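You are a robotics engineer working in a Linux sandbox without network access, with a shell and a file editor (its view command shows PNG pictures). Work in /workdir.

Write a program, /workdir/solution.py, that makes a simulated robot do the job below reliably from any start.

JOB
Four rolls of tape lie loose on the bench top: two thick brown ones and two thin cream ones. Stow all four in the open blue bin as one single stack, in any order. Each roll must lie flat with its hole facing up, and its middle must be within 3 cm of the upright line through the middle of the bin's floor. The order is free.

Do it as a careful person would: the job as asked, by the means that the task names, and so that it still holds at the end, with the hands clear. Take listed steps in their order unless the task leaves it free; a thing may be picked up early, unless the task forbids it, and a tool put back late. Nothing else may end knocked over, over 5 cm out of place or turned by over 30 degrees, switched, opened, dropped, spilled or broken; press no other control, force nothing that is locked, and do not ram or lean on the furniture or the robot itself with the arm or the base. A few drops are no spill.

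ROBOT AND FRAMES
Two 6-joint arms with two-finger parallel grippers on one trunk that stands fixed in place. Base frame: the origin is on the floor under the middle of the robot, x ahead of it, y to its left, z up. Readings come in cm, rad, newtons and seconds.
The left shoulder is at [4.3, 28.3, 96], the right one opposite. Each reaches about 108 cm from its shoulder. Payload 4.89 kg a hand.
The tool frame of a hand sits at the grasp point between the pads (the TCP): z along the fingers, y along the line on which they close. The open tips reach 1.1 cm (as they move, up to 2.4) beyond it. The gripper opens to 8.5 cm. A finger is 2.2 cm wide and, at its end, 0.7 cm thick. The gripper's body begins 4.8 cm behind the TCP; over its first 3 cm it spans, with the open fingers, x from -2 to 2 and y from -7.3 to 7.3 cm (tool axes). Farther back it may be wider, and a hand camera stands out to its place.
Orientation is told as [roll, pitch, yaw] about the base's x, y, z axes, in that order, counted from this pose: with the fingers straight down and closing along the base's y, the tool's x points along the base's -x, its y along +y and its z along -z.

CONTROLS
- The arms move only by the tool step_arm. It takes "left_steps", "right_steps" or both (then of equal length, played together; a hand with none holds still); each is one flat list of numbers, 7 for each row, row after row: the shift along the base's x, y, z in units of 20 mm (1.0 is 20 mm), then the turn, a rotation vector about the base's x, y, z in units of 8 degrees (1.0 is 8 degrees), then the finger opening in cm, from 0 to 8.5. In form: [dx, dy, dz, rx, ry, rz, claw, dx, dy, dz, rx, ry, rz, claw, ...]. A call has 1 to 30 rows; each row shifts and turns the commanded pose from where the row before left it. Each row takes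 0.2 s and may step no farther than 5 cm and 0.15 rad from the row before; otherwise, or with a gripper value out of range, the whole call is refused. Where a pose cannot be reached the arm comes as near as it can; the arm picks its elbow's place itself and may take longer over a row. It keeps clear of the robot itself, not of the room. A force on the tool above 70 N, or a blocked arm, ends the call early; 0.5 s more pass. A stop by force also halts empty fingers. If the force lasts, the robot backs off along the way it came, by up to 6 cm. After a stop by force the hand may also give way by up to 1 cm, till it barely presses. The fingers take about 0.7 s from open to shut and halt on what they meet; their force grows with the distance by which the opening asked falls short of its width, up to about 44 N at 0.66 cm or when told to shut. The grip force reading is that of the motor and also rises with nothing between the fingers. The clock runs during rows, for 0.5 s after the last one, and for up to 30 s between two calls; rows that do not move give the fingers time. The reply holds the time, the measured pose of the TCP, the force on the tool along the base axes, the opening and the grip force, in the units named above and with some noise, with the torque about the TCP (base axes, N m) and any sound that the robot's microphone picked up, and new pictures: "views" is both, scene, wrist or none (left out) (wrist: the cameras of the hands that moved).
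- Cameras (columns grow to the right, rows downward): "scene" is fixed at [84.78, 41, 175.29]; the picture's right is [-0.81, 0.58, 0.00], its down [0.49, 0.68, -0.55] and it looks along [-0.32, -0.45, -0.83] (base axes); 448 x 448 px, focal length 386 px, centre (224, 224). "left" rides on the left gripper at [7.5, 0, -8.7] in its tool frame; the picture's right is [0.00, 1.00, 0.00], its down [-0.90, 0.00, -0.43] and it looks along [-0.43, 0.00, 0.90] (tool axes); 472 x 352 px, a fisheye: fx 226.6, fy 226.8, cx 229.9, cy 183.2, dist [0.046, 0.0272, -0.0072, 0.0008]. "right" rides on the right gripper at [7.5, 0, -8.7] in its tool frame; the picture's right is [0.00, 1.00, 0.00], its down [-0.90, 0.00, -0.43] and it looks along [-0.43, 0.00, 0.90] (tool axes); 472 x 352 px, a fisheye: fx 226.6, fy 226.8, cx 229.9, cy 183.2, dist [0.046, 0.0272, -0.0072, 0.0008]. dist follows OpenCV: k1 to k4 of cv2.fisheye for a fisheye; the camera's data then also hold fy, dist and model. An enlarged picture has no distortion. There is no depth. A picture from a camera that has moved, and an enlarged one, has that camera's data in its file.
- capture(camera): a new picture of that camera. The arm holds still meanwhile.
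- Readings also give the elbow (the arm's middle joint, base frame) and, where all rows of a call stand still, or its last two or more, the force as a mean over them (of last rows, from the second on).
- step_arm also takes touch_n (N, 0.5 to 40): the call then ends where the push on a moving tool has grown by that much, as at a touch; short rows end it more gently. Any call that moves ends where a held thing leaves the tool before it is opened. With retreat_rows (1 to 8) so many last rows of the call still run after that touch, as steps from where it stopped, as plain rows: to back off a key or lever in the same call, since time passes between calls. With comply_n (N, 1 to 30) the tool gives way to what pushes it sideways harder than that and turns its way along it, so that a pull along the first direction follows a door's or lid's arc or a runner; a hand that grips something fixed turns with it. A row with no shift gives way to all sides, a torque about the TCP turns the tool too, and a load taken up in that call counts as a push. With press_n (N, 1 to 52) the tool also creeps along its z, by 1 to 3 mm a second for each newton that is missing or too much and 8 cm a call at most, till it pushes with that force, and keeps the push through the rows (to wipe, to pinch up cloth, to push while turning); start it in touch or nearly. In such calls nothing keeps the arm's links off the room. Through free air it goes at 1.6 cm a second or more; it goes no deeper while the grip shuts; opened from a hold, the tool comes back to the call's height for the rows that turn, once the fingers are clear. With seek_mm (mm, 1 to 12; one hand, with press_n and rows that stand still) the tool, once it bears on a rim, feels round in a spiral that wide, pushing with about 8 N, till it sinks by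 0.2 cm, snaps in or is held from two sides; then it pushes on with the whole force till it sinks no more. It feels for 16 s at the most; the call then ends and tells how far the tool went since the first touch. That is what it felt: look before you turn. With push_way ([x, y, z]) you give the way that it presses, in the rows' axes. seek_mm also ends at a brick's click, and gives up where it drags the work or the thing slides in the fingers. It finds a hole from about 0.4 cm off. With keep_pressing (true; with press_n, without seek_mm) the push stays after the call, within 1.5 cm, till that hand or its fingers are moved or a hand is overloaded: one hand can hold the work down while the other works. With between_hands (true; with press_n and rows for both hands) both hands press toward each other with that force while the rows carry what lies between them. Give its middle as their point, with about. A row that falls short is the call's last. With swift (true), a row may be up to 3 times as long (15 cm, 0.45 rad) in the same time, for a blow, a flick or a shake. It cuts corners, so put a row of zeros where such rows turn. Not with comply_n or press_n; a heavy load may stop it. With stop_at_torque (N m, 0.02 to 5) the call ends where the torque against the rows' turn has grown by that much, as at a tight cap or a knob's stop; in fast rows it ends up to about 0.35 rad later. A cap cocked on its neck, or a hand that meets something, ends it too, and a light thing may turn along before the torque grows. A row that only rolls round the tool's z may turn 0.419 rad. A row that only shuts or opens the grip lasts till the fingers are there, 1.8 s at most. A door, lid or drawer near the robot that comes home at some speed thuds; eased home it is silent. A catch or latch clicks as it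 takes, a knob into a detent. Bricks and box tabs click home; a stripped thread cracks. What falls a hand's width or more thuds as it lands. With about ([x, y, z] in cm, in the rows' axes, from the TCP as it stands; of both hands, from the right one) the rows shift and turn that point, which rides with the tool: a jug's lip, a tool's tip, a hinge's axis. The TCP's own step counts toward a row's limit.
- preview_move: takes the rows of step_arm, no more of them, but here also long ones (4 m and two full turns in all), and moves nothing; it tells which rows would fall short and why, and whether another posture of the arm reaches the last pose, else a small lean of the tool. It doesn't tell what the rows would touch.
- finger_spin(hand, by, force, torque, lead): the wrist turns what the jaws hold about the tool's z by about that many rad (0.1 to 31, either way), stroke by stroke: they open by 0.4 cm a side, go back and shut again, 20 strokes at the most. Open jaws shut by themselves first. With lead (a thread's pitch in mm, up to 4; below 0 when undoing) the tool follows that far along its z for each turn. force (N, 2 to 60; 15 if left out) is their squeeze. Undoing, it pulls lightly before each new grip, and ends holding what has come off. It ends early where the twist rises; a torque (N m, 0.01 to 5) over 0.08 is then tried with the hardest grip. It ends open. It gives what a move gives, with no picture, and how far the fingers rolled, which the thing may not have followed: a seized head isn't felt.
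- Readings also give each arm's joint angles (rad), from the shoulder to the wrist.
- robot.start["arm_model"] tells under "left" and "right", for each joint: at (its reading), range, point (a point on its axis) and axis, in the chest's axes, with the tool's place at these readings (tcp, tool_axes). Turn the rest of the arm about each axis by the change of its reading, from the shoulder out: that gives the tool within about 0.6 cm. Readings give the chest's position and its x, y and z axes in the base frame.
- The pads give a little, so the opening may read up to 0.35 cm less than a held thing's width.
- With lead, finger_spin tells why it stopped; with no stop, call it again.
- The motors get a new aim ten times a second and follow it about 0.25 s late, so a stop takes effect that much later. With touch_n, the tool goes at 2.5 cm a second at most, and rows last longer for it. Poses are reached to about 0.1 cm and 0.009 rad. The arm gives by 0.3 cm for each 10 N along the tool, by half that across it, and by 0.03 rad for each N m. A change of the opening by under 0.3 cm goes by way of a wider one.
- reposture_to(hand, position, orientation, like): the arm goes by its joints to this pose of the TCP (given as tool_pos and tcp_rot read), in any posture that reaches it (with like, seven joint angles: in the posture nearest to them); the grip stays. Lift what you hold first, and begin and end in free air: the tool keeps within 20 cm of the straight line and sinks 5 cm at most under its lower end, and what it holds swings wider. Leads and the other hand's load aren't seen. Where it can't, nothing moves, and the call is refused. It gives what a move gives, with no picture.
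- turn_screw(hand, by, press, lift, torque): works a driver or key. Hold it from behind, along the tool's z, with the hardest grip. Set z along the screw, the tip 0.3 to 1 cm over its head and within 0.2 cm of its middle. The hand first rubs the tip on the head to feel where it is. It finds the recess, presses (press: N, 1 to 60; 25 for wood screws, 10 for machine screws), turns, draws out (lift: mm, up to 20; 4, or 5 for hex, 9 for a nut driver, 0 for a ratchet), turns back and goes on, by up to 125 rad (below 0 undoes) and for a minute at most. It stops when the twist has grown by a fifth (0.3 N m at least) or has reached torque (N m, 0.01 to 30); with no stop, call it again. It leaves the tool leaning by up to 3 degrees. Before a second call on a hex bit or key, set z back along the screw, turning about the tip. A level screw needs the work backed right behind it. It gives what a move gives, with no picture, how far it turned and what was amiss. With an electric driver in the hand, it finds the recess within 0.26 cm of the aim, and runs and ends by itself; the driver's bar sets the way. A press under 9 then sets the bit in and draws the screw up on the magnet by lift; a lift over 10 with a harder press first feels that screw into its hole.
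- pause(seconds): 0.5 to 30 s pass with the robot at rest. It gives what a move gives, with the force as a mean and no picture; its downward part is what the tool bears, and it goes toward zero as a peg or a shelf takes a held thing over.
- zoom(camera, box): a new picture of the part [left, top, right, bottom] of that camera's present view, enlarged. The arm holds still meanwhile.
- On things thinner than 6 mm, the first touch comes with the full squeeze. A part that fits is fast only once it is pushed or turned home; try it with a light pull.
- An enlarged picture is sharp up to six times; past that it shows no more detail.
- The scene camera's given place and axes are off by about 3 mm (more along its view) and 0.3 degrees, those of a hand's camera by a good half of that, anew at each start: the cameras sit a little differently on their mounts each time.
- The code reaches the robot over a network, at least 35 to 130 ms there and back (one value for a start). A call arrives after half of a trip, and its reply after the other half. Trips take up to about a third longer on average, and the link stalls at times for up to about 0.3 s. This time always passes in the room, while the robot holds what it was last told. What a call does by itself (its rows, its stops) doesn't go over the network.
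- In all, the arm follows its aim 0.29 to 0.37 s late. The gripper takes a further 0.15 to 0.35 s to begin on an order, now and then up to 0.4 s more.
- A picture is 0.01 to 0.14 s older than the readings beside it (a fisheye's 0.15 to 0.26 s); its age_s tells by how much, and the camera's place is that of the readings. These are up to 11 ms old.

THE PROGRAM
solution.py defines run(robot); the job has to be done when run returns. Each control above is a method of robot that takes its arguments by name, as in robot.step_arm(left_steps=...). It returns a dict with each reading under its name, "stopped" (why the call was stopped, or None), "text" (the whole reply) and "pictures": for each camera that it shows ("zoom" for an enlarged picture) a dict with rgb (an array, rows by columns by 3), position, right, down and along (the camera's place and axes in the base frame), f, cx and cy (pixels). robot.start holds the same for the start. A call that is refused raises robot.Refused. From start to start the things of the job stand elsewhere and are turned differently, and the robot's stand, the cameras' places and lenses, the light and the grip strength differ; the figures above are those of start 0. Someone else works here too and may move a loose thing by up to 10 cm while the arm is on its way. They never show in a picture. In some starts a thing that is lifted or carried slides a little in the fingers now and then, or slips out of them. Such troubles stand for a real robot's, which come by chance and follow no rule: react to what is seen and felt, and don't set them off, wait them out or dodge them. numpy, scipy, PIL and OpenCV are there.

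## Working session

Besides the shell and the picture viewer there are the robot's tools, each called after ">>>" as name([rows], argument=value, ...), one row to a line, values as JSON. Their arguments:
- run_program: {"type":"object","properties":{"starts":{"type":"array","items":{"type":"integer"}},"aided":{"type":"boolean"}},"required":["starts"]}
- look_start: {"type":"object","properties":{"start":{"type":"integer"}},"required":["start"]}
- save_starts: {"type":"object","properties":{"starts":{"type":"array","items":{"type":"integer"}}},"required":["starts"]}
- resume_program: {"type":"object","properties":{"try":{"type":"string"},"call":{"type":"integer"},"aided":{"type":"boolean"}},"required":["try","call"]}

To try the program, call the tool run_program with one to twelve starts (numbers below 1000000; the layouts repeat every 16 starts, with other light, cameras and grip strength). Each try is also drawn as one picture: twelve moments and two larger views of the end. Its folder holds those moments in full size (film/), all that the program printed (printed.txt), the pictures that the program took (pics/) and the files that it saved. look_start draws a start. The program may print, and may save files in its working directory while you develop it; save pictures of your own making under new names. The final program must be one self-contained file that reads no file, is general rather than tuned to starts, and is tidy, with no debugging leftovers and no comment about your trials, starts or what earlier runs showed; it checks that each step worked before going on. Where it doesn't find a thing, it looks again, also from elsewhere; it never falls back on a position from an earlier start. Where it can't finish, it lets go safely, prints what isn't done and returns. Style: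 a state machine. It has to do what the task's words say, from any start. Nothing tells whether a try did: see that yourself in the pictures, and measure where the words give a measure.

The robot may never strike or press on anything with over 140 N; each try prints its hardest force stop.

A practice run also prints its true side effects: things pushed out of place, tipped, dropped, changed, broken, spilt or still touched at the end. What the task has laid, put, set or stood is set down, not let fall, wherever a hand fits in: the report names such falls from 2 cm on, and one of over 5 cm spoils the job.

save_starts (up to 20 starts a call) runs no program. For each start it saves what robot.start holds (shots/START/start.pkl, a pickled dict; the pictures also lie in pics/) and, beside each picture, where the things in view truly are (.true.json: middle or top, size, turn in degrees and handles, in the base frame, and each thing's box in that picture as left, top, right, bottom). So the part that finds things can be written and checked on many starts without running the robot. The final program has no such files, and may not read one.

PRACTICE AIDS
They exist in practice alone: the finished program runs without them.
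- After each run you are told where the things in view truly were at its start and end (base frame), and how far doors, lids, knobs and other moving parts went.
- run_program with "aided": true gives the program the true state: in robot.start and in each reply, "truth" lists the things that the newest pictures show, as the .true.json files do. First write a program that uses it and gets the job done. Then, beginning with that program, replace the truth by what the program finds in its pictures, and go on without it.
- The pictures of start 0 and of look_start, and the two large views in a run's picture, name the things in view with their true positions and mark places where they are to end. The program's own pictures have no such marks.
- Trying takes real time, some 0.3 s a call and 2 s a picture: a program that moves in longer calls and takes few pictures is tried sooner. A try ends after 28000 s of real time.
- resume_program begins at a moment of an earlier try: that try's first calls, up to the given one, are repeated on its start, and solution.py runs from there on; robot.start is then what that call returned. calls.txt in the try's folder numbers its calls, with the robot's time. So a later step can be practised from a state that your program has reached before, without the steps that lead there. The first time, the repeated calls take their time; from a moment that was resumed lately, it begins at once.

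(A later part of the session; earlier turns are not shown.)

```bash
cd /tmp/bash_jobs.1000/ccee1acd7525 && cat stdout | tail -40; cat stderr | tail; cat rc; ps aux | grep t5 | head
```

```text
agent     1856  0.0  0.0   4320  2700 ?        S    19:55   0:00 grep t5cat: rc: No such file or directory
```

```bash
cd /workdir/dev && cat p1.py
```

```text
"""Stow four rolls of tape in the blue bin as one stack.

The file has four parts: the shapes of things, seeing, planning, and the state
machine that does the job. Lengths are in cm, angles in rad, forces in N.
"""
from dataclasses import dataclass
from functools import lru_cache

import cv2
import numpy as np
from scipy.spatial.transform import Rotation

# ---------------------------------------------------------------- shapes

BENCH_Z = 90.0
BENCH_AREA = np.array([[45.0, -80.0], [125.0, 80.0]])   # where to search, x and y
R_OUT, R_IN = 5.2, 3.8
R_WALL = (R_OUT + R_IN) / 2
THICK, THIN = 4.8, 1.9                                  # heights of brown and cream rolls
BIN_LENGTH, BIN_WIDTH, BIN_HEIGHT = 23.5, 15.0, 12.5
BIN_FRONT, BIN_FLOOR = 6.5, 0.4                         # heights of the low front and the floor
FLAT = np.radians(5)                                    # the most tilt that counts as lying flat
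CAMERA_PLACE = np.array([7.5, 0.0, -8.7])               # hand camera, tool frame

UP = np.array([0.0, 0.0, 1.0])
DOWNWARD = np.diag([-1.0, 1.0, -1.0])                   # tool axes at roll, pitch, yaw = 0
RNG = np.random.default_rng(0)


def unit(v):
    return v / (np.linalg.norm(v, axis=-1, keepdims=True) + 1e-9)


def wrap(angle):
    return (angle + np.pi) % (2 * np.pi) - np.pi


def ramp(x, low, high):
    return np.clip((x - low) / (high - low), 0, 1)


def turn(vector):
    """Rotation matrix, or matrices, of rotation vectors."""
    vector = np.asarray(vector, float)
    matrices = Rotation.from_rotvec(vector.reshape(-1, 3)).as_matrix()
    return matrices.reshape(vector.shape[:-1] + (3, 3))


def yawed(angle):
    return turn(np.multiply.outer(angle, UP))


def swing(start, end):
    """Rotation vector of the shortest turn from one direction to another."""
    axis = np.cross(start, end)
    angle = np.arctan2(np.linalg.norm(axis, axis=-1), np.sum(start * end, -1))
    return unit(axis) * angle[..., None]


def circle(count, phase=0.0):
    angle = (np.arange(count) + phase) * 2 * np.pi / count
    return np.stack([np.cos(angle), np.sin(angle), 0 * angle], -1)


class Boxes:
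    """A solid made of boxes, each given by its middle, half sizes and axes."""

    def __init__(self, boxes):
        self.boxes = boxes

    @staticmethod
    def between(low, high):
        low, high = np.array(low, float), np.array(high, float)
        return (low + high) / 2, np.abs(high - low) / 2, np.eye(3)

    def placed(self, position, axes):
        return Boxes([(position + axes @ mid, half, axes @ own) for mid, half, own in self.boxes])

    def edge_points(self, spacing=1.1):
        points = []
        for mid, half, axes in self.boxes:
            ticks = [np.linspace(-h, h, int(2 * h / spacing) + 2) for h in half]
            grid = np.stack(np.meshgrid(*ticks), -1).reshape(-1, 3)
            points.append(mid + grid[np.isclose(np.abs(grid), half).sum(1) >= 2] @ axes.T)
        return np.vstack(points)

    def distance(self, points):
        nearest = np.inf
        for mid, half, axes in self.boxes:
            beyond = np.abs((points - mid) @ axes) - half
            outside = np.linalg.norm(np.maximum(beyond, 0), axis=-1)
            nearest = np.minimum(nearest, outside + np.minimum(beyond.max(-1), 0))
        return nearest

    def depth(self, origin, rays):
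        """Distance along each ray to the solid, infinite where it misses."""
        nearest = np.full(rays.shape[:-1], np.inf)
        for mid, half, axes in self.boxes:
            enter, leave = 0.0, np.inf
            for axis, size in zip(axes.T, half):
                rate = 1 / (rays @ axis + 1e-9)
                middle, spread = ((mid - origin) @ axis) * rate, size * np.abs(rate)
                enter, leave = np.maximum(enter, middle - spread), np.minimum(leave, middle + spread)
            nearest = np.where((enter < leave) & (enter < nearest), enter, nearest)
        return nearest


def finger_reach(opening):
    """How far the fingertips stand beyond the TCP."""
    return np.sqrt(5.7 ** 2 - (opening / 2 - 0.63) ** 2) - 3.3


def finger_boxes(opening):
    """Fingers, their links and the palm, in the tool frame."""
    tip, pad = finger_reach(opening), opening / 2
    root = np.array([0, pad + 0.67, tip - 4.35])
    heel = root + [0, 1.5, -0.55]
    knuckle = [0, 3.06, -8.3] + turn([-np.arcsin((pad - 0.63) / 5.7), 0, 0]) @ [0, 2.6, 2.0]
    links = [(root, [0, 1.3, -7.65], 1.95), (root, heel, 1.35), (heel, knuckle, 1.35)]
    boxes = [Boxes.between([-1.1, pad, tip - 3.8], [1.1, pad + 0.75, tip]),
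             Boxes.between([-0.9, pad, tip - 3.8], [0.9, pad + 1.35, tip - 0.55])]
    for start, end, half_width in links:
        along = unit(end - start)
        axes = np.column_stack([[1, 0, 0], np.cross(along, [1, 0, 0]), along])
        half = np.array([half_width, 0.6, np.linalg.norm(end - start) / 2 + 0.4])
        boxes.append(((start + end) / 2, half, axes))
    other_finger = Boxes(boxes).placed(np.zeros(3), yawed(np.pi)).boxes
    return Boxes(boxes + other_finger + [Boxes.between([-1.9, -4.0, -10], [1.9, 4.0, -5.2])])


@lru_cache(maxsize=None)
def hand_points(opening):
    """Points on the outline of the whole hand, in the tool frame."""
    fittings = Boxes([Boxes.between([6.4, -1.4, -11.3], [9.6, 1.4, -8.2]),
                      Boxes.between([-5.6, -1.7, -12.0], [-2.5, 1.7, -8.2])])
    body = [3.9 * circle(20) + z * UP for z in (-10, -13, -16, -20)]
    return np.vstack([finger_boxes(opening).edge_points(), fittings.edge_points(), *body])


class Bin:
    """The bin. Its own x runs along it toward the low front."""

    def __init__(self, x, y, heading):
        self.pose = np.array([x, y, heading])
        self.middle = np.array([x, y, BENCH_Z])
        self.axes = yawed(heading)
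        end, side = BIN_LENGTH / 2, BIN_WIDTH / 2
        parts = [([-end, -side, 0], [end, side, BIN_FLOOR]),
                 ([-end, -side, 0], [0.7 - end, side, BIN_HEIGHT]),
                 ([-end, -side, BIN_HEIGHT - 2.2], [1.4 - end, side, BIN_HEIGHT - 0.6]),
                 ([end - 0.7, -side, 0], [end, side, BIN_FRONT])]
        for sign in (1, -1):
            parts += [([-end, sign * (side - 0.6), 0], [end, sign * side, BIN_HEIGHT]),
                      ([end - 0.7, sign * (side - 1.2), 0], [end, sign * side, BIN_HEIGHT])]
        self.solid = Boxes([Boxes.between(*part) for part in parts]).placed(self.middle, self.axes)

    def local(self, points):
        return (points - self.middle) @ self.axes

    def covers(self, point, margin=0.0):
        """Whether a point lies over the bin's footprint."""
        x, y, _ = np.abs(self.local(point))
        return x < BIN_LENGTH / 2 + margin and y < BIN_WIDTH / 2 + margin

    def distance(self, points):
        return self.solid.distance(points)

    def depth(self, origin, rays):
        return self.solid.depth(origin, rays)


@dataclass(eq=False)
class Roll:
    height: float
    centre: np.ndarray
    axis: np.ndarray

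    @property
    def name(self):
        return "brown roll" if self.height == THICK else "cream roll"

    @property
    def tilt(self):
        return np.arccos(min(1.0, abs(self.axis[2])))

    @property
    def frame(self):
        """A frame with z along the roll's axis."""
        return turn(swing(UP, self.axis)) if self.axis[2] > 0 else turn(swing(-UP, self.axis)) @ DOWNWARD

    @property
    def axes(self):
        """A frame with z along the upper end of the roll's axis."""
        return turn(swing(UP, self.axis * np.copysign(1, self.axis[2])))

    @property
    def half_span(self):
        """Half of the height that the roll takes up as it lies."""
        return R_OUT * np.sin(self.tilt) + self.height / 2 * np.cos(self.tilt)

    @property
    def bottom(self):
        return self.centre[2] - self.half_span

    @property
    def top(self):
        return self.centre[2] + self.half_span

    def moved(self, position, axes):
        """The roll, given in some frame, as it lies when that frame has this pose."""
        return Roll(self.height, position + axes @ self.centre, axes @ self.axis)

    def relative(self, position, axes):
        return Roll(self.height, (self.centre - position) @ axes, self.axis @ axes)

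    def shifted(self, offset):
        return Roll(self.height, self.centre + offset, self.axis)

    def outline(self):
        rings = [R_OUT * circle(32) + z * UP for z in np.linspace(-0.5, 0.5, 4) * self.height]
        return self.centre + np.vstack(rings) @ self.axes.T

    def distance(self, points):
        offset = points - self.centre
        along = offset @ self.axis
        radius = np.sqrt(np.maximum(np.sum(offset * offset, -1) - along ** 2, 0))
        across = np.abs(radius - R_WALL) - (R_OUT - R_IN) / 2
        along = np.abs(along) - self.height / 2
        return np.hypot(np.maximum(across, 0), np.maximum(along, 0)) + np.minimum(np.maximum(across, along), 0)

    def depth(self, origin, rays):
        start, way = (origin - self.centre) @ self.axes, rays @ self.axes
        a = way[..., 0] ** 2 + way[..., 1] ** 2 + 1e-9
        closest = -(way[..., :2] @ start[:2]) / a
        miss = start[:2] @ start[:2] - a * closest ** 2
        outer, inner = (np.sqrt(np.maximum(r * r - miss, 0) / a) for r in (R_OUT, R_IN))
        rate = 1 / (way[..., 2] + 1e-9)
        level, spread = -start[2] * rate, self.height / 2 * np.abs(rate)
        enter, leave = np.maximum(closest - outer, level - spread), np.minimum(closest + outer, level + spread)
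        enter = np.where(np.abs(enter - closest) < inner, closest + inner, enter)
        return np.where((enter < leave) & (enter > 0), enter, np.inf)


# ---------------------------------------------------------------- seeing

# How well a pixel's colour (brown, cream, blue, wood, grey) suits each surface.
SUITS = {"brown": (1.0, 0.0, 0.0, 0.45, 0.4),
         "core": (1.0, 0.0, 0.0, 0.9, 0.4),
         "cream": (0.0, 1.0, 0.0, 0.3, 0.45),
         "bin": (0.0, 0.0, 1.0, 0.0, 0.25),
         "bench": (0.15, 0.1, 0.3, 1.0, 0.55)}
TAPE = {THICK: "brown", THIN: "cream"}
CORE = {THICK: "core", THIN: "cream"}


def sample(image, pixels, outside=0.0):
    pixels = pixels.astype(np.float32).reshape(-1, pixels.shape[-2], 2)
    return cv2.remap(image, pixels, None, cv2.INTER_LINEAR, borderValue=(outside,) * 4)


def edge_field(channels, noise):
    """Edge strength (0 to 1, highest on an edge's very line) as a vector at twice its angle."""
    gx, gy = (cv2.Scharr(channels, cv2.CV_32F, *order, scale=1 / 32) for order in ((1, 0), (0, 1)))
    xx, yy, xy = (np.atleast_3d(g).sum(-1) for g in (gx * gx, gy * gy, gx * gy))
    scale = cv2.dilate(xx + yy, np.ones((5, 5), np.uint8)) + noise ** 2
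    return np.dstack([(xx - yy) / scale, 2 * xy / scale])


def edge_support(field, pixels, tangents):
    """How well the picture's edges run along given lines, from -1 to 1."""
    x, y = np.moveaxis(unit(tangents), -1, 0)
    value = sample(field, pixels).reshape(pixels.shape)
    return value[..., 0] * (y * y - x * x) - value[..., 1] * 2 * x * y


class View:
    """One picture: its camera, its colours against the bench's, and its edges."""

    def __init__(self, picture, wood=None, fingers=None):
        self.position = np.array(picture["position"], float)
        self.axes = np.column_stack([picture["right"], picture["down"], picture["along"]])
        self.focal = np.array([picture["f"], picture.get("fy", picture["f"])])
        self.middle = np.array([picture["cx"], picture["cy"]]) - 0.5
        self.fisheye = picture.get("dist")
        light = np.log(cv2.GaussianBlur(np.asarray(picture["rgb"], np.float32), (0, 0), 0.7) + 4)
        self.size = light.shape[1::-1]
        self.wood = self.bench_colour(light) if wood is None else wood
        red, green, blue = np.moveaxis(light - self.wood, -1, 0)
        a, b = red - green, green - blue
        self.brown = ramp(b, 0.08, 0.2) * ramp(a, 0.02, 0.07)
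        self.cream = ramp(0.6 * b - a, 0.025, 0.07) * ramp(-a, 0.0, 0.04) * ramp(b, -0.25, -0.12)
        self.blue = ramp(-b, 0.33, 0.6)
        rest = np.clip(1 - self.brown - self.cream - self.blue, 0, 1)
        self.bare = rest * ramp(b, -0.14, -0.07)
        colours = np.dstack([self.brown, self.cream, self.blue, self.bare, rest - self.bare])
        self.suits = {name: colours @ np.float32(row) for name, row in SUITS.items()}
        red, green, blue = np.exp([red, green, blue])
        self.edges = edge_field(np.dstack([green, 2 * (red - green), 2 * (green - blue)]), 0.02)
        self.rays = self.pixel_rays()
        self.hand_depth = np.full(self.rays.shape[:2], np.inf)
        if fingers is not None:
            hit = np.isfinite(fingers.depth(self.position, self.rays))
            self.hand_depth[cv2.dilate(hit.astype(np.uint8), np.ones((3, 3), np.uint8)) > 0] = 0
        self.expect([])

    def bend(self, angle):
        k1, k2, k3, k4 = self.fisheye
        square = angle * angle
        return angle * (1 + square * (k1 + square * (k2 + square * (k3 + square * k4))))

    def project(self, points):
        x, y, z = np.moveaxis((points - self.position) @ self.axes, -1, 0)
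        if self.fisheye is None:
            scale = 1 / np.maximum(z, 1e-3)
        else:
            radius = np.sqrt(x * x + y * y) + 1e-6
            scale = self.bend(np.minimum(np.arctan2(radius, z), 1.5)) / radius
        return np.stack([x * scale, y * scale], -1) * self.focal + self.middle

    def pixel_rays(self):
        """The direction in the base frame of each block of two by two pixels."""
        grid = np.dstack(np.meshgrid(*(np.arange(0.5, n, 2) for n in self.size)))
        plane = (grid - self.middle) / self.focal
        radius = np.linalg.norm(plane, axis=-1, keepdims=True)
        table = np.linspace(0, 1.5, 300)
        angle = np.interp(radius, np.tan(table) if self.fisheye is None else self.bend(table), table)
        return np.dstack([unit(plane) * np.sin(angle), np.cos(angle)]) @ self.axes.T

    def bench_colour(self, light):
        grid = np.dstack(np.meshgrid(np.arange(60, 110.0), np.arange(-45, 45.0), [BENCH_Z])).reshape(1, -1, 3)
        found = sample(light, self.project(grid))[0]
        warm = found[(found[:, 0] - found[:, 2] > 0.12) & (found[:, 1] > 3.5)]
        return np.median(warm if len(warm) > 50 else light.reshape(-1, 3), axis=0)

    def expect(self, things):
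        """Note what known things hide and explain, so that only the rest counts as evidence."""
        depth, explained = np.minimum(self.hand_depth, 1e3), self.suits["bench"]
        for thing in things:
            own = thing.depth(self.position, self.rays)
            nearer = cv2.resize((own < depth).astype(np.float32), self.size)
            suits = self.suits["bin" if isinstance(thing, Bin) else CORE[thing.height]]
            depth, explained = np.minimum(depth, own), explained + nearer * (suits - explained)
        self.free_depth = cv2.resize(depth.astype(np.float32), self.size, interpolation=cv2.INTER_NEAREST)
        self.gain = {name: self.suits[name] - explained for name in ("brown", "core", "cream")}
< truncated lines 345-359 >
    for _ in range(rounds):
        trials = RNG.multivariate_normal(mean, cover, count)
        trials[0] = best
        scores = score(trials)
        order = np.argsort(-scores)[:count // 8]
        best, best_score = trials[order[0]], scores[order[0]]
        steps = trials[order] - mean
        mean, cover = trials[order].mean(0), 0.25 * cover + 0.6 * steps.T @ steps / len(steps)
    return best, best_score


class RollFitter:
    """Finds rolls of one height by matching their surfaces and rims to some views."""

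    def __init__(self, height, views, known):
        self.height, self.views, self.known = height, views, known
        for view in views:
            view.expect(known)
        # Samples of the roll in a frame whose x and z point to the camera's side.
        half, count = height / 2, 16
        ring, other = circle(count), circle(count, 0.5)
        levels = (-0.6 * half, 0.0, 0.6 * half) if height == THICK else (0.0,)
        front, back = other[other[:, 0] > 0], other[other[:, 0] < 0]
        face = np.vstack([(R_WALL + 0.35) * ring, (R_WALL - 0.35) * other]) + half * UP
        outer = np.vstack([R_OUT * front + z * UP for z in levels])
        inner = np.vstack([R_IN * back + z * UP for z in levels])
        self.points = np.vstack([face, outer, inner])
        self.areas = np.vstack([np.tile(UP * np.pi * (R_OUT ** 2 - R_IN ** 2) / len(face), (len(face), 1)),
                                outer * [1, 1, 0] * np.pi * height / len(outer),
                                -inner * [1, 1, 0] * np.pi * height / len(inner)])
        self.inner = np.arange(len(self.points)) >= len(face) + len(outer)
        self.rims = np.array([r * circle(32) + z * UP for z in (half, -half) for r in (R_OUT, R_IN)])

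    def frames(self, view, centres, axes):
        """For each pose, the frame of the samples and the camera's place in it."""
        offset = view.position - centres
        z = axes * np.sign(np.sum(offset * axes, -1, keepdims=True) + 1e-9)
        x = unit(offset - z * np.sum(offset * z, -1, keepdims=True) + 1e-6)
        frame = np.stack([x, np.cross(z, x), z], 1)
        return frame, np.einsum("kij,kj->ki", frame, offset)[:, None]

    def through_hole(self, points, sight):
        rise = np.maximum(sight[..., 2], 1e-6)
        crossing = points[:, :2] + sight[..., :2] * ((self.height / 2 - points[:, 2]) / rise)[..., None]
        return np.linalg.norm(crossing, axis=-1) < R_IN

    def surfaces(self, view, centres, axes, tape, core):
        """The area in sight (cm^2), weighted by a picture's values for the tape and the core, and plainly."""
        frame, camera = self.frames(view, centres, axes)
        sight = unit(camera - self.points)
        area = np.maximum(np.sum(sight * self.areas, -1), 0)
        area[:, self.inner] *= self.through_hole(self.points[self.inner], sight[:, self.inner])
        pixels, seen = view.sight(centres[:, None] + self.points @ frame)
        values = np.where(self.inner, sample(core, pixels), sample(tape, pixels))
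        return np.sum(area * seen * values, 1), np.sum(area * seen, 1)

    def outlines(self, view, centres, axes):
        """The length of rim in sight (cm), counted by how well edges follow it, and plainly."""
        frame, camera = self.frames(view, centres, axes)
        points = self.rims.reshape(-1, 3)
        pixels, seen = view.sight(centres[:, None] + points @ frame)
        loops = pixels.reshape(len(centres), 4, -1, 2)
        tangents = (np.roll(loops, 1, 2) - np.roll(loops, -1, 2)).reshape(pixels.shape)
        facing = camera[..., 0] * self.rims[0, :, 0] > R_OUT ** 2
        from_above = np.broadcast_to(camera[..., 2] > self.height / 2, facing.shape)
        shown = np.hstack([from_above | facing, 0.9 * from_above, 0.7 * facing,
                           0.3 * self.through_hole(self.rims[3], camera - self.rims[3])])
        length = shown * seen * 2 * np.pi * R_WALL / self.rims.shape[1]
        return np.sum(length * edge_support(view.edges, pixels, tangents), 1), np.sum(length, 1)

    def overlap(self, centres, axes):
        """How deep each pose would reach into the bench or a known thing."""
        x = unit(np.cross(axes, [0.31, 0.95, 0.02]))
        frame = np.stack([x, np.cross(axes, x), axes], 1)
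        points = centres[:, None] + self.rims[::2, ::2].reshape(-1, 3) @ frame
        depth = BENCH_Z - points[..., 2].min(1)
        for thing in self.known:
            if isinstance(thing, Roll):
                depth = np.maximum(depth, -thing.distance(centres[:, None] + R_WALL * circle(12) @ frame).min(1) + 0.7)
        return np.maximum(depth - 0.3, 0)

    def score(self, centres, axes, with_rims=True):
        total = -30 * self.overlap(centres, axes)
        for view in self.views:
            gains = view.gain[TAPE[self.height]], view.gain[CORE[self.height]]
            evidence = 0.6 * self.surfaces(view, centres, axes, *gains)[0]
            if with_rims:
                evidence += self.outlines(view, centres, axes)[0]
            total += evidence * view.trust(centres[0])
        return total

    def support(self, roll):
        """The share of a roll's rims in sight that edges follow, and the length in sight in the best view."""
        edges, length = np.array([self.outlines(view, roll.centre[None], roll.axis[None])
                                  for view in self.views])[..., 0].T
        trust = np.array([view.trust(roll.centre) for view in self.views])
        return trust @ edges / max(trust @ length, 1.0), length.max()

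    def believes(self, roll):
        """Whether enough of such a roll shows, with its edges and in its own colour."""
        tint = 0
        for view in self.views:
            brownness = (view.brown - view.cream) * (1 if self.height == THICK else -1)
            tint += self.surfaces(view, roll.centre[None], roll.axis[None], brownness, brownness)[0][0]
        share, length = self.support(roll)
        return share > 0.3 and length > 20 and tint > 0

    def doubts(self, roll):
        """Whether a roll should show well and doesn't."""
        share, length = self.support(roll)
        return share < 0.2 and length > 30

    def refine(self, roll, shift, tilt=0.0, rounds=14):
        """The best pose near a given one, and its score. Without tilt it only slides over its support."""
        frame = roll.axes

        def poses(trials):
            if not tilt:
                return roll.centre + trials @ np.eye(2, 3), np.tile(roll.axis, (len(trials), 1))
            return roll.centre + trials[:, :3], unit(frame[:, 2] + trials[:, 3:] @ frame[:, :2].T)

        spread = [shift] * 3 + [tilt] * 2 if tilt else [shift] * 2
        best, score = optimise(lambda trials: self.score(*poses(trials)), np.zeros(len(spread)), spread,
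                               rounds if tilt else rounds // 2 + 1, 120 if tilt else 64)
        centres, axes = poses(best[None])
        return Roll(self.height, centres[0], axes[0]), score

    def track(self, *guesses):
        """The best free pose near some guesses. Several runs, so that a near miss doesn't hold the search."""
        fits = [self.refine(roll, shift, shift / 7) for roll in guesses for shift in (0.25, 0.7, 1.0)]
        for _ in range(2):
            fits.append(self.refine(max(fits, key=lambda fit: fit[1])[0], 0.4, 0.06))
        return max(fits, key=lambda fit: fit[1])

    def best_of(self, centres, axes, count):
        """The poses whose colours match best, no two of them alike."""
        scores = np.concatenate([self.score(centres[i:i + 2000], axes[i:i + 2000], False)
                                 for i in range(0, len(centres), 2000)])
        chosen = []
        while len(chosen) < count and scores.max() > 2:
            i = scores.argmax()
            chosen.append(Roll(self.height, centres[i], axes[i]))
            scores[(np.linalg.norm(centres - centres[i], axis=1) < 3) & (np.abs(axes @ axes[i]) > 0.9)] = -np.inf
        return chosen

    def find_flat(self, low, high, count=4):
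        """The likeliest roll lying flat on the bench within a rectangle, and its score."""
        ticks = [np.arange(a, b, 1.0) for a, b in zip(low, high)]
        centres = np.stack(np.meshgrid(*ticks, [BENCH_Z + self.height / 2]), -1).reshape(-1, 3)
        seeds = self.best_of(centres, np.tile(UP, (len(centres), 1)), count)
        return max((self.refine(seed, 0.5) for seed in seeds), key=lambda fit: fit[1], default=(None, 0))

    def find_any(self, low, high):
        """The likeliest roll in any pose within a rectangle, and its score."""
        ticks = [np.arange(a, b, 1.2) for a, b in zip(low, high)]
        cells = np.stack(np.meshgrid(*ticks, BENCH_Z + np.arange(0.6, 20, 1.2)), -1)
        votes = 0
        for view in self.views:
            pixels, seen = view.sight(cells)
            votes = votes + seen * sample(view.gain[TAPE[self.height]], pixels).reshape(seen.shape)
        weights = np.maximum(votes.ravel().astype(float), 0) ** 4
        if weights.max() < 0.1:
            return None, 0
        on_wall = cells.reshape(-1, 3)[RNG.choice(len(weights), 8000, p=weights / weights.sum())]
        axes = unit(RNG.normal(size=on_wall.shape) * [1, 1, 1.5])
        centres = on_wall + R_WALL * unit(np.cross(axes, RNG.normal(size=axes.shape)))
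        fits = [self.refine(seed, 0.9, 0.2, rounds=7) for seed in self.best_of(centres, axes, 8)]
        fits = [self.refine(roll, 0.5, 0.12) for roll, _ in sorted(fits, key=lambda fit: -fit[1])[:4]]
        return self.track(max(fits, key=lambda fit: fit[1])[0]) if fits else (None, 0)

    def settle(self, roll):
        """A roll that was fitted freely, laid exactly flat if it lies on the bench, the bin's floor or a roll."""
        levels = [BENCH_Z]
        for thing in self.known:
            if isinstance(thing, Bin) and thing.covers(roll.centre):
                levels[0] += BIN_FLOOR
            elif isinstance(thing, Roll) and np.linalg.norm((thing.centre - roll.centre)[:2]) < R_IN:
                levels.append(thing.top)
        level = min(levels, key=lambda z: abs(z + self.height / 2 - roll.centre[2]))
        if roll.tilt > FLAT or abs(level + self.height / 2 - roll.centre[2]) > 0.9:
            return roll
        return self.refine(Roll(self.height, np.append(roll.centre[:2], level + self.height / 2), UP), 0.3)[0]

    def locate(self, low, high, guess=None):
        """A roll within a rectangle, or None. A plain place on the bench is preferred to an odd pose."""
        flat, flat_score = self.find_flat(low, high)
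        guesses = [roll for roll in (flat, guess) if roll is not None]
        free, free_score = self.track(*guesses) if guesses else (None, 0)
        if flat is not None and self.believes(flat) and flat_score > 0.85 * free_score:
            return self.settle(flat)
        if free is None or self.support(free)[0] < 0.5 or not self.believes(free):
            free = max((free, free_score), self.find_any(low, high), key=lambda fit: fit[1])[0]
        return self.settle(free) if free is not None and self.believes(free) else None


class BinFitter:
    """Finds the bin by matching its outline to the blue in some views."""

    def __init__(self, views, rolls=()):
        self.views = views
        for view in views:
            view.expect(rolls)
        self.blue_edges = [edge_field(view.blue, 0.03) for view in views]
        self.blueness = [cv2.GaussianBlur(view.blue - view.bare, (0, 0), 1.0) for view in views]
        end, side, rim, taper, post = BIN_LENGTH / 2 - 0.05, BIN_WIDTH / 2 - 0.05, BIN_HEIGHT - 0.15, 0.5, 0.95
        lines = []
        for s in (1, -1):
            back, front = [-end, s * side, rim], [end, s * side, rim]
            back_foot, front_foot = [taper - end, s * (side - taper), 0], [end - taper, s * (side - taper), 0]
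            notch_top, notch = [end, s * (side - post), rim], [end - 0.15, s * (side - post), BIN_FRONT]
            lines += [(back, front), (back_foot, front_foot), (back, back_foot), (front, front_foot),
                      (notch_top, notch)]
            lines += [(p, [p[0], 0, p[2]]) for p in (back, back_foot, front_foot, notch)]
        points, ways = [], []
        for start, stop in np.array(lines):
            count = int(np.linalg.norm(stop - start) / 1.2)
            points.append(np.linspace(start, stop, 2 * count + 1)[1::2])
            ways.append(np.tile(unit(stop - start), (count, 1)))
        self.points, self.ways = np.vstack(points), np.vstack(ways)

    def evidence(self, poses):
        """For each pose: how far its outline follows the edge of the blue, and how blue it is just within."""
        axes = yawed(poses[:, 2]).transpose(0, 2, 1)
        middles = np.column_stack([poses[:, :2], np.full(len(poses), BENCH_Z)])[:, None]
        points, ahead = middles + self.points @ axes, middles + (self.points + 0.2 * self.ways) @ axes
        within = middles + (self.points * [0.95, 0.92, 0.9] + 0.4 * UP) @ axes
        outline = filling = 0
        for view, edges, blueness in zip(self.views, self.blue_edges, self.blueness):
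            pixels, seen = view.sight(points)
            trust = view.trust(middles[0, 0])
            outline += trust * np.sum(seen * edge_support(edges, pixels, view.project(ahead) - pixels), 1)
            pixels, seen = view.sight(within)
            filling += trust * np.sum(seen * sample(blueness, pixels), 1)
        return outline, filling

    def score(self, poses):
        outline, filling = self.evidence(poses)
        return outline + 0.15 * filling

    def quality(self, found):
        """The outline that edges follow, as a share of what a free view shows."""
        trust = sum(view.trust(found.middle) for view in self.views)
        return self.evidence(found.pose[None])[0][0] / (55 * trust)

    def refine(self, guess, shift=0.4, hold=0.0):
        """The best bin near a guess, and its score. With hold, the guess counts as evidence too."""
        def score(poses):
            return self.score(poses) - hold * np.sum(np.square((poses - guess) * [1, 1, 10]), 1)

        pose, value = optimise(score, guess, [shift, shift, shift / 10], 12, 96)
        return Bin(*pose), value

    def find(self, low, high):
        ticks = [np.arange(a, b, 1.5) for a, b in zip(low, high)]
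        cells = np.stack(np.meshgrid(*ticks, [BENCH_Z + BIN_HEIGHT / 2]), -1)[:, :, 0]
        votes = sum(sample(view.blue, view.project(cells)) for view in self.views)
        votes = cv2.GaussianBlur(votes, (0, 0), 4)
        x, y, _ = cells.reshape(-1, 3)[votes.argmax()]
        rough = [optimise(lambda poses: self.evidence(poses)[1], [x, y, heading], [3, 3, 0.3], 6, 64)[0]
                 for heading in np.arange(8) * np.pi / 4]
        best = max((self.refine(pose, 0.8) for pose in rough), key=lambda fit: fit[1])[0].pose
        return max((self.refine(best + [0, 0, flip]) for flip in (0, np.pi)), key=lambda fit: fit[1])[0]
```

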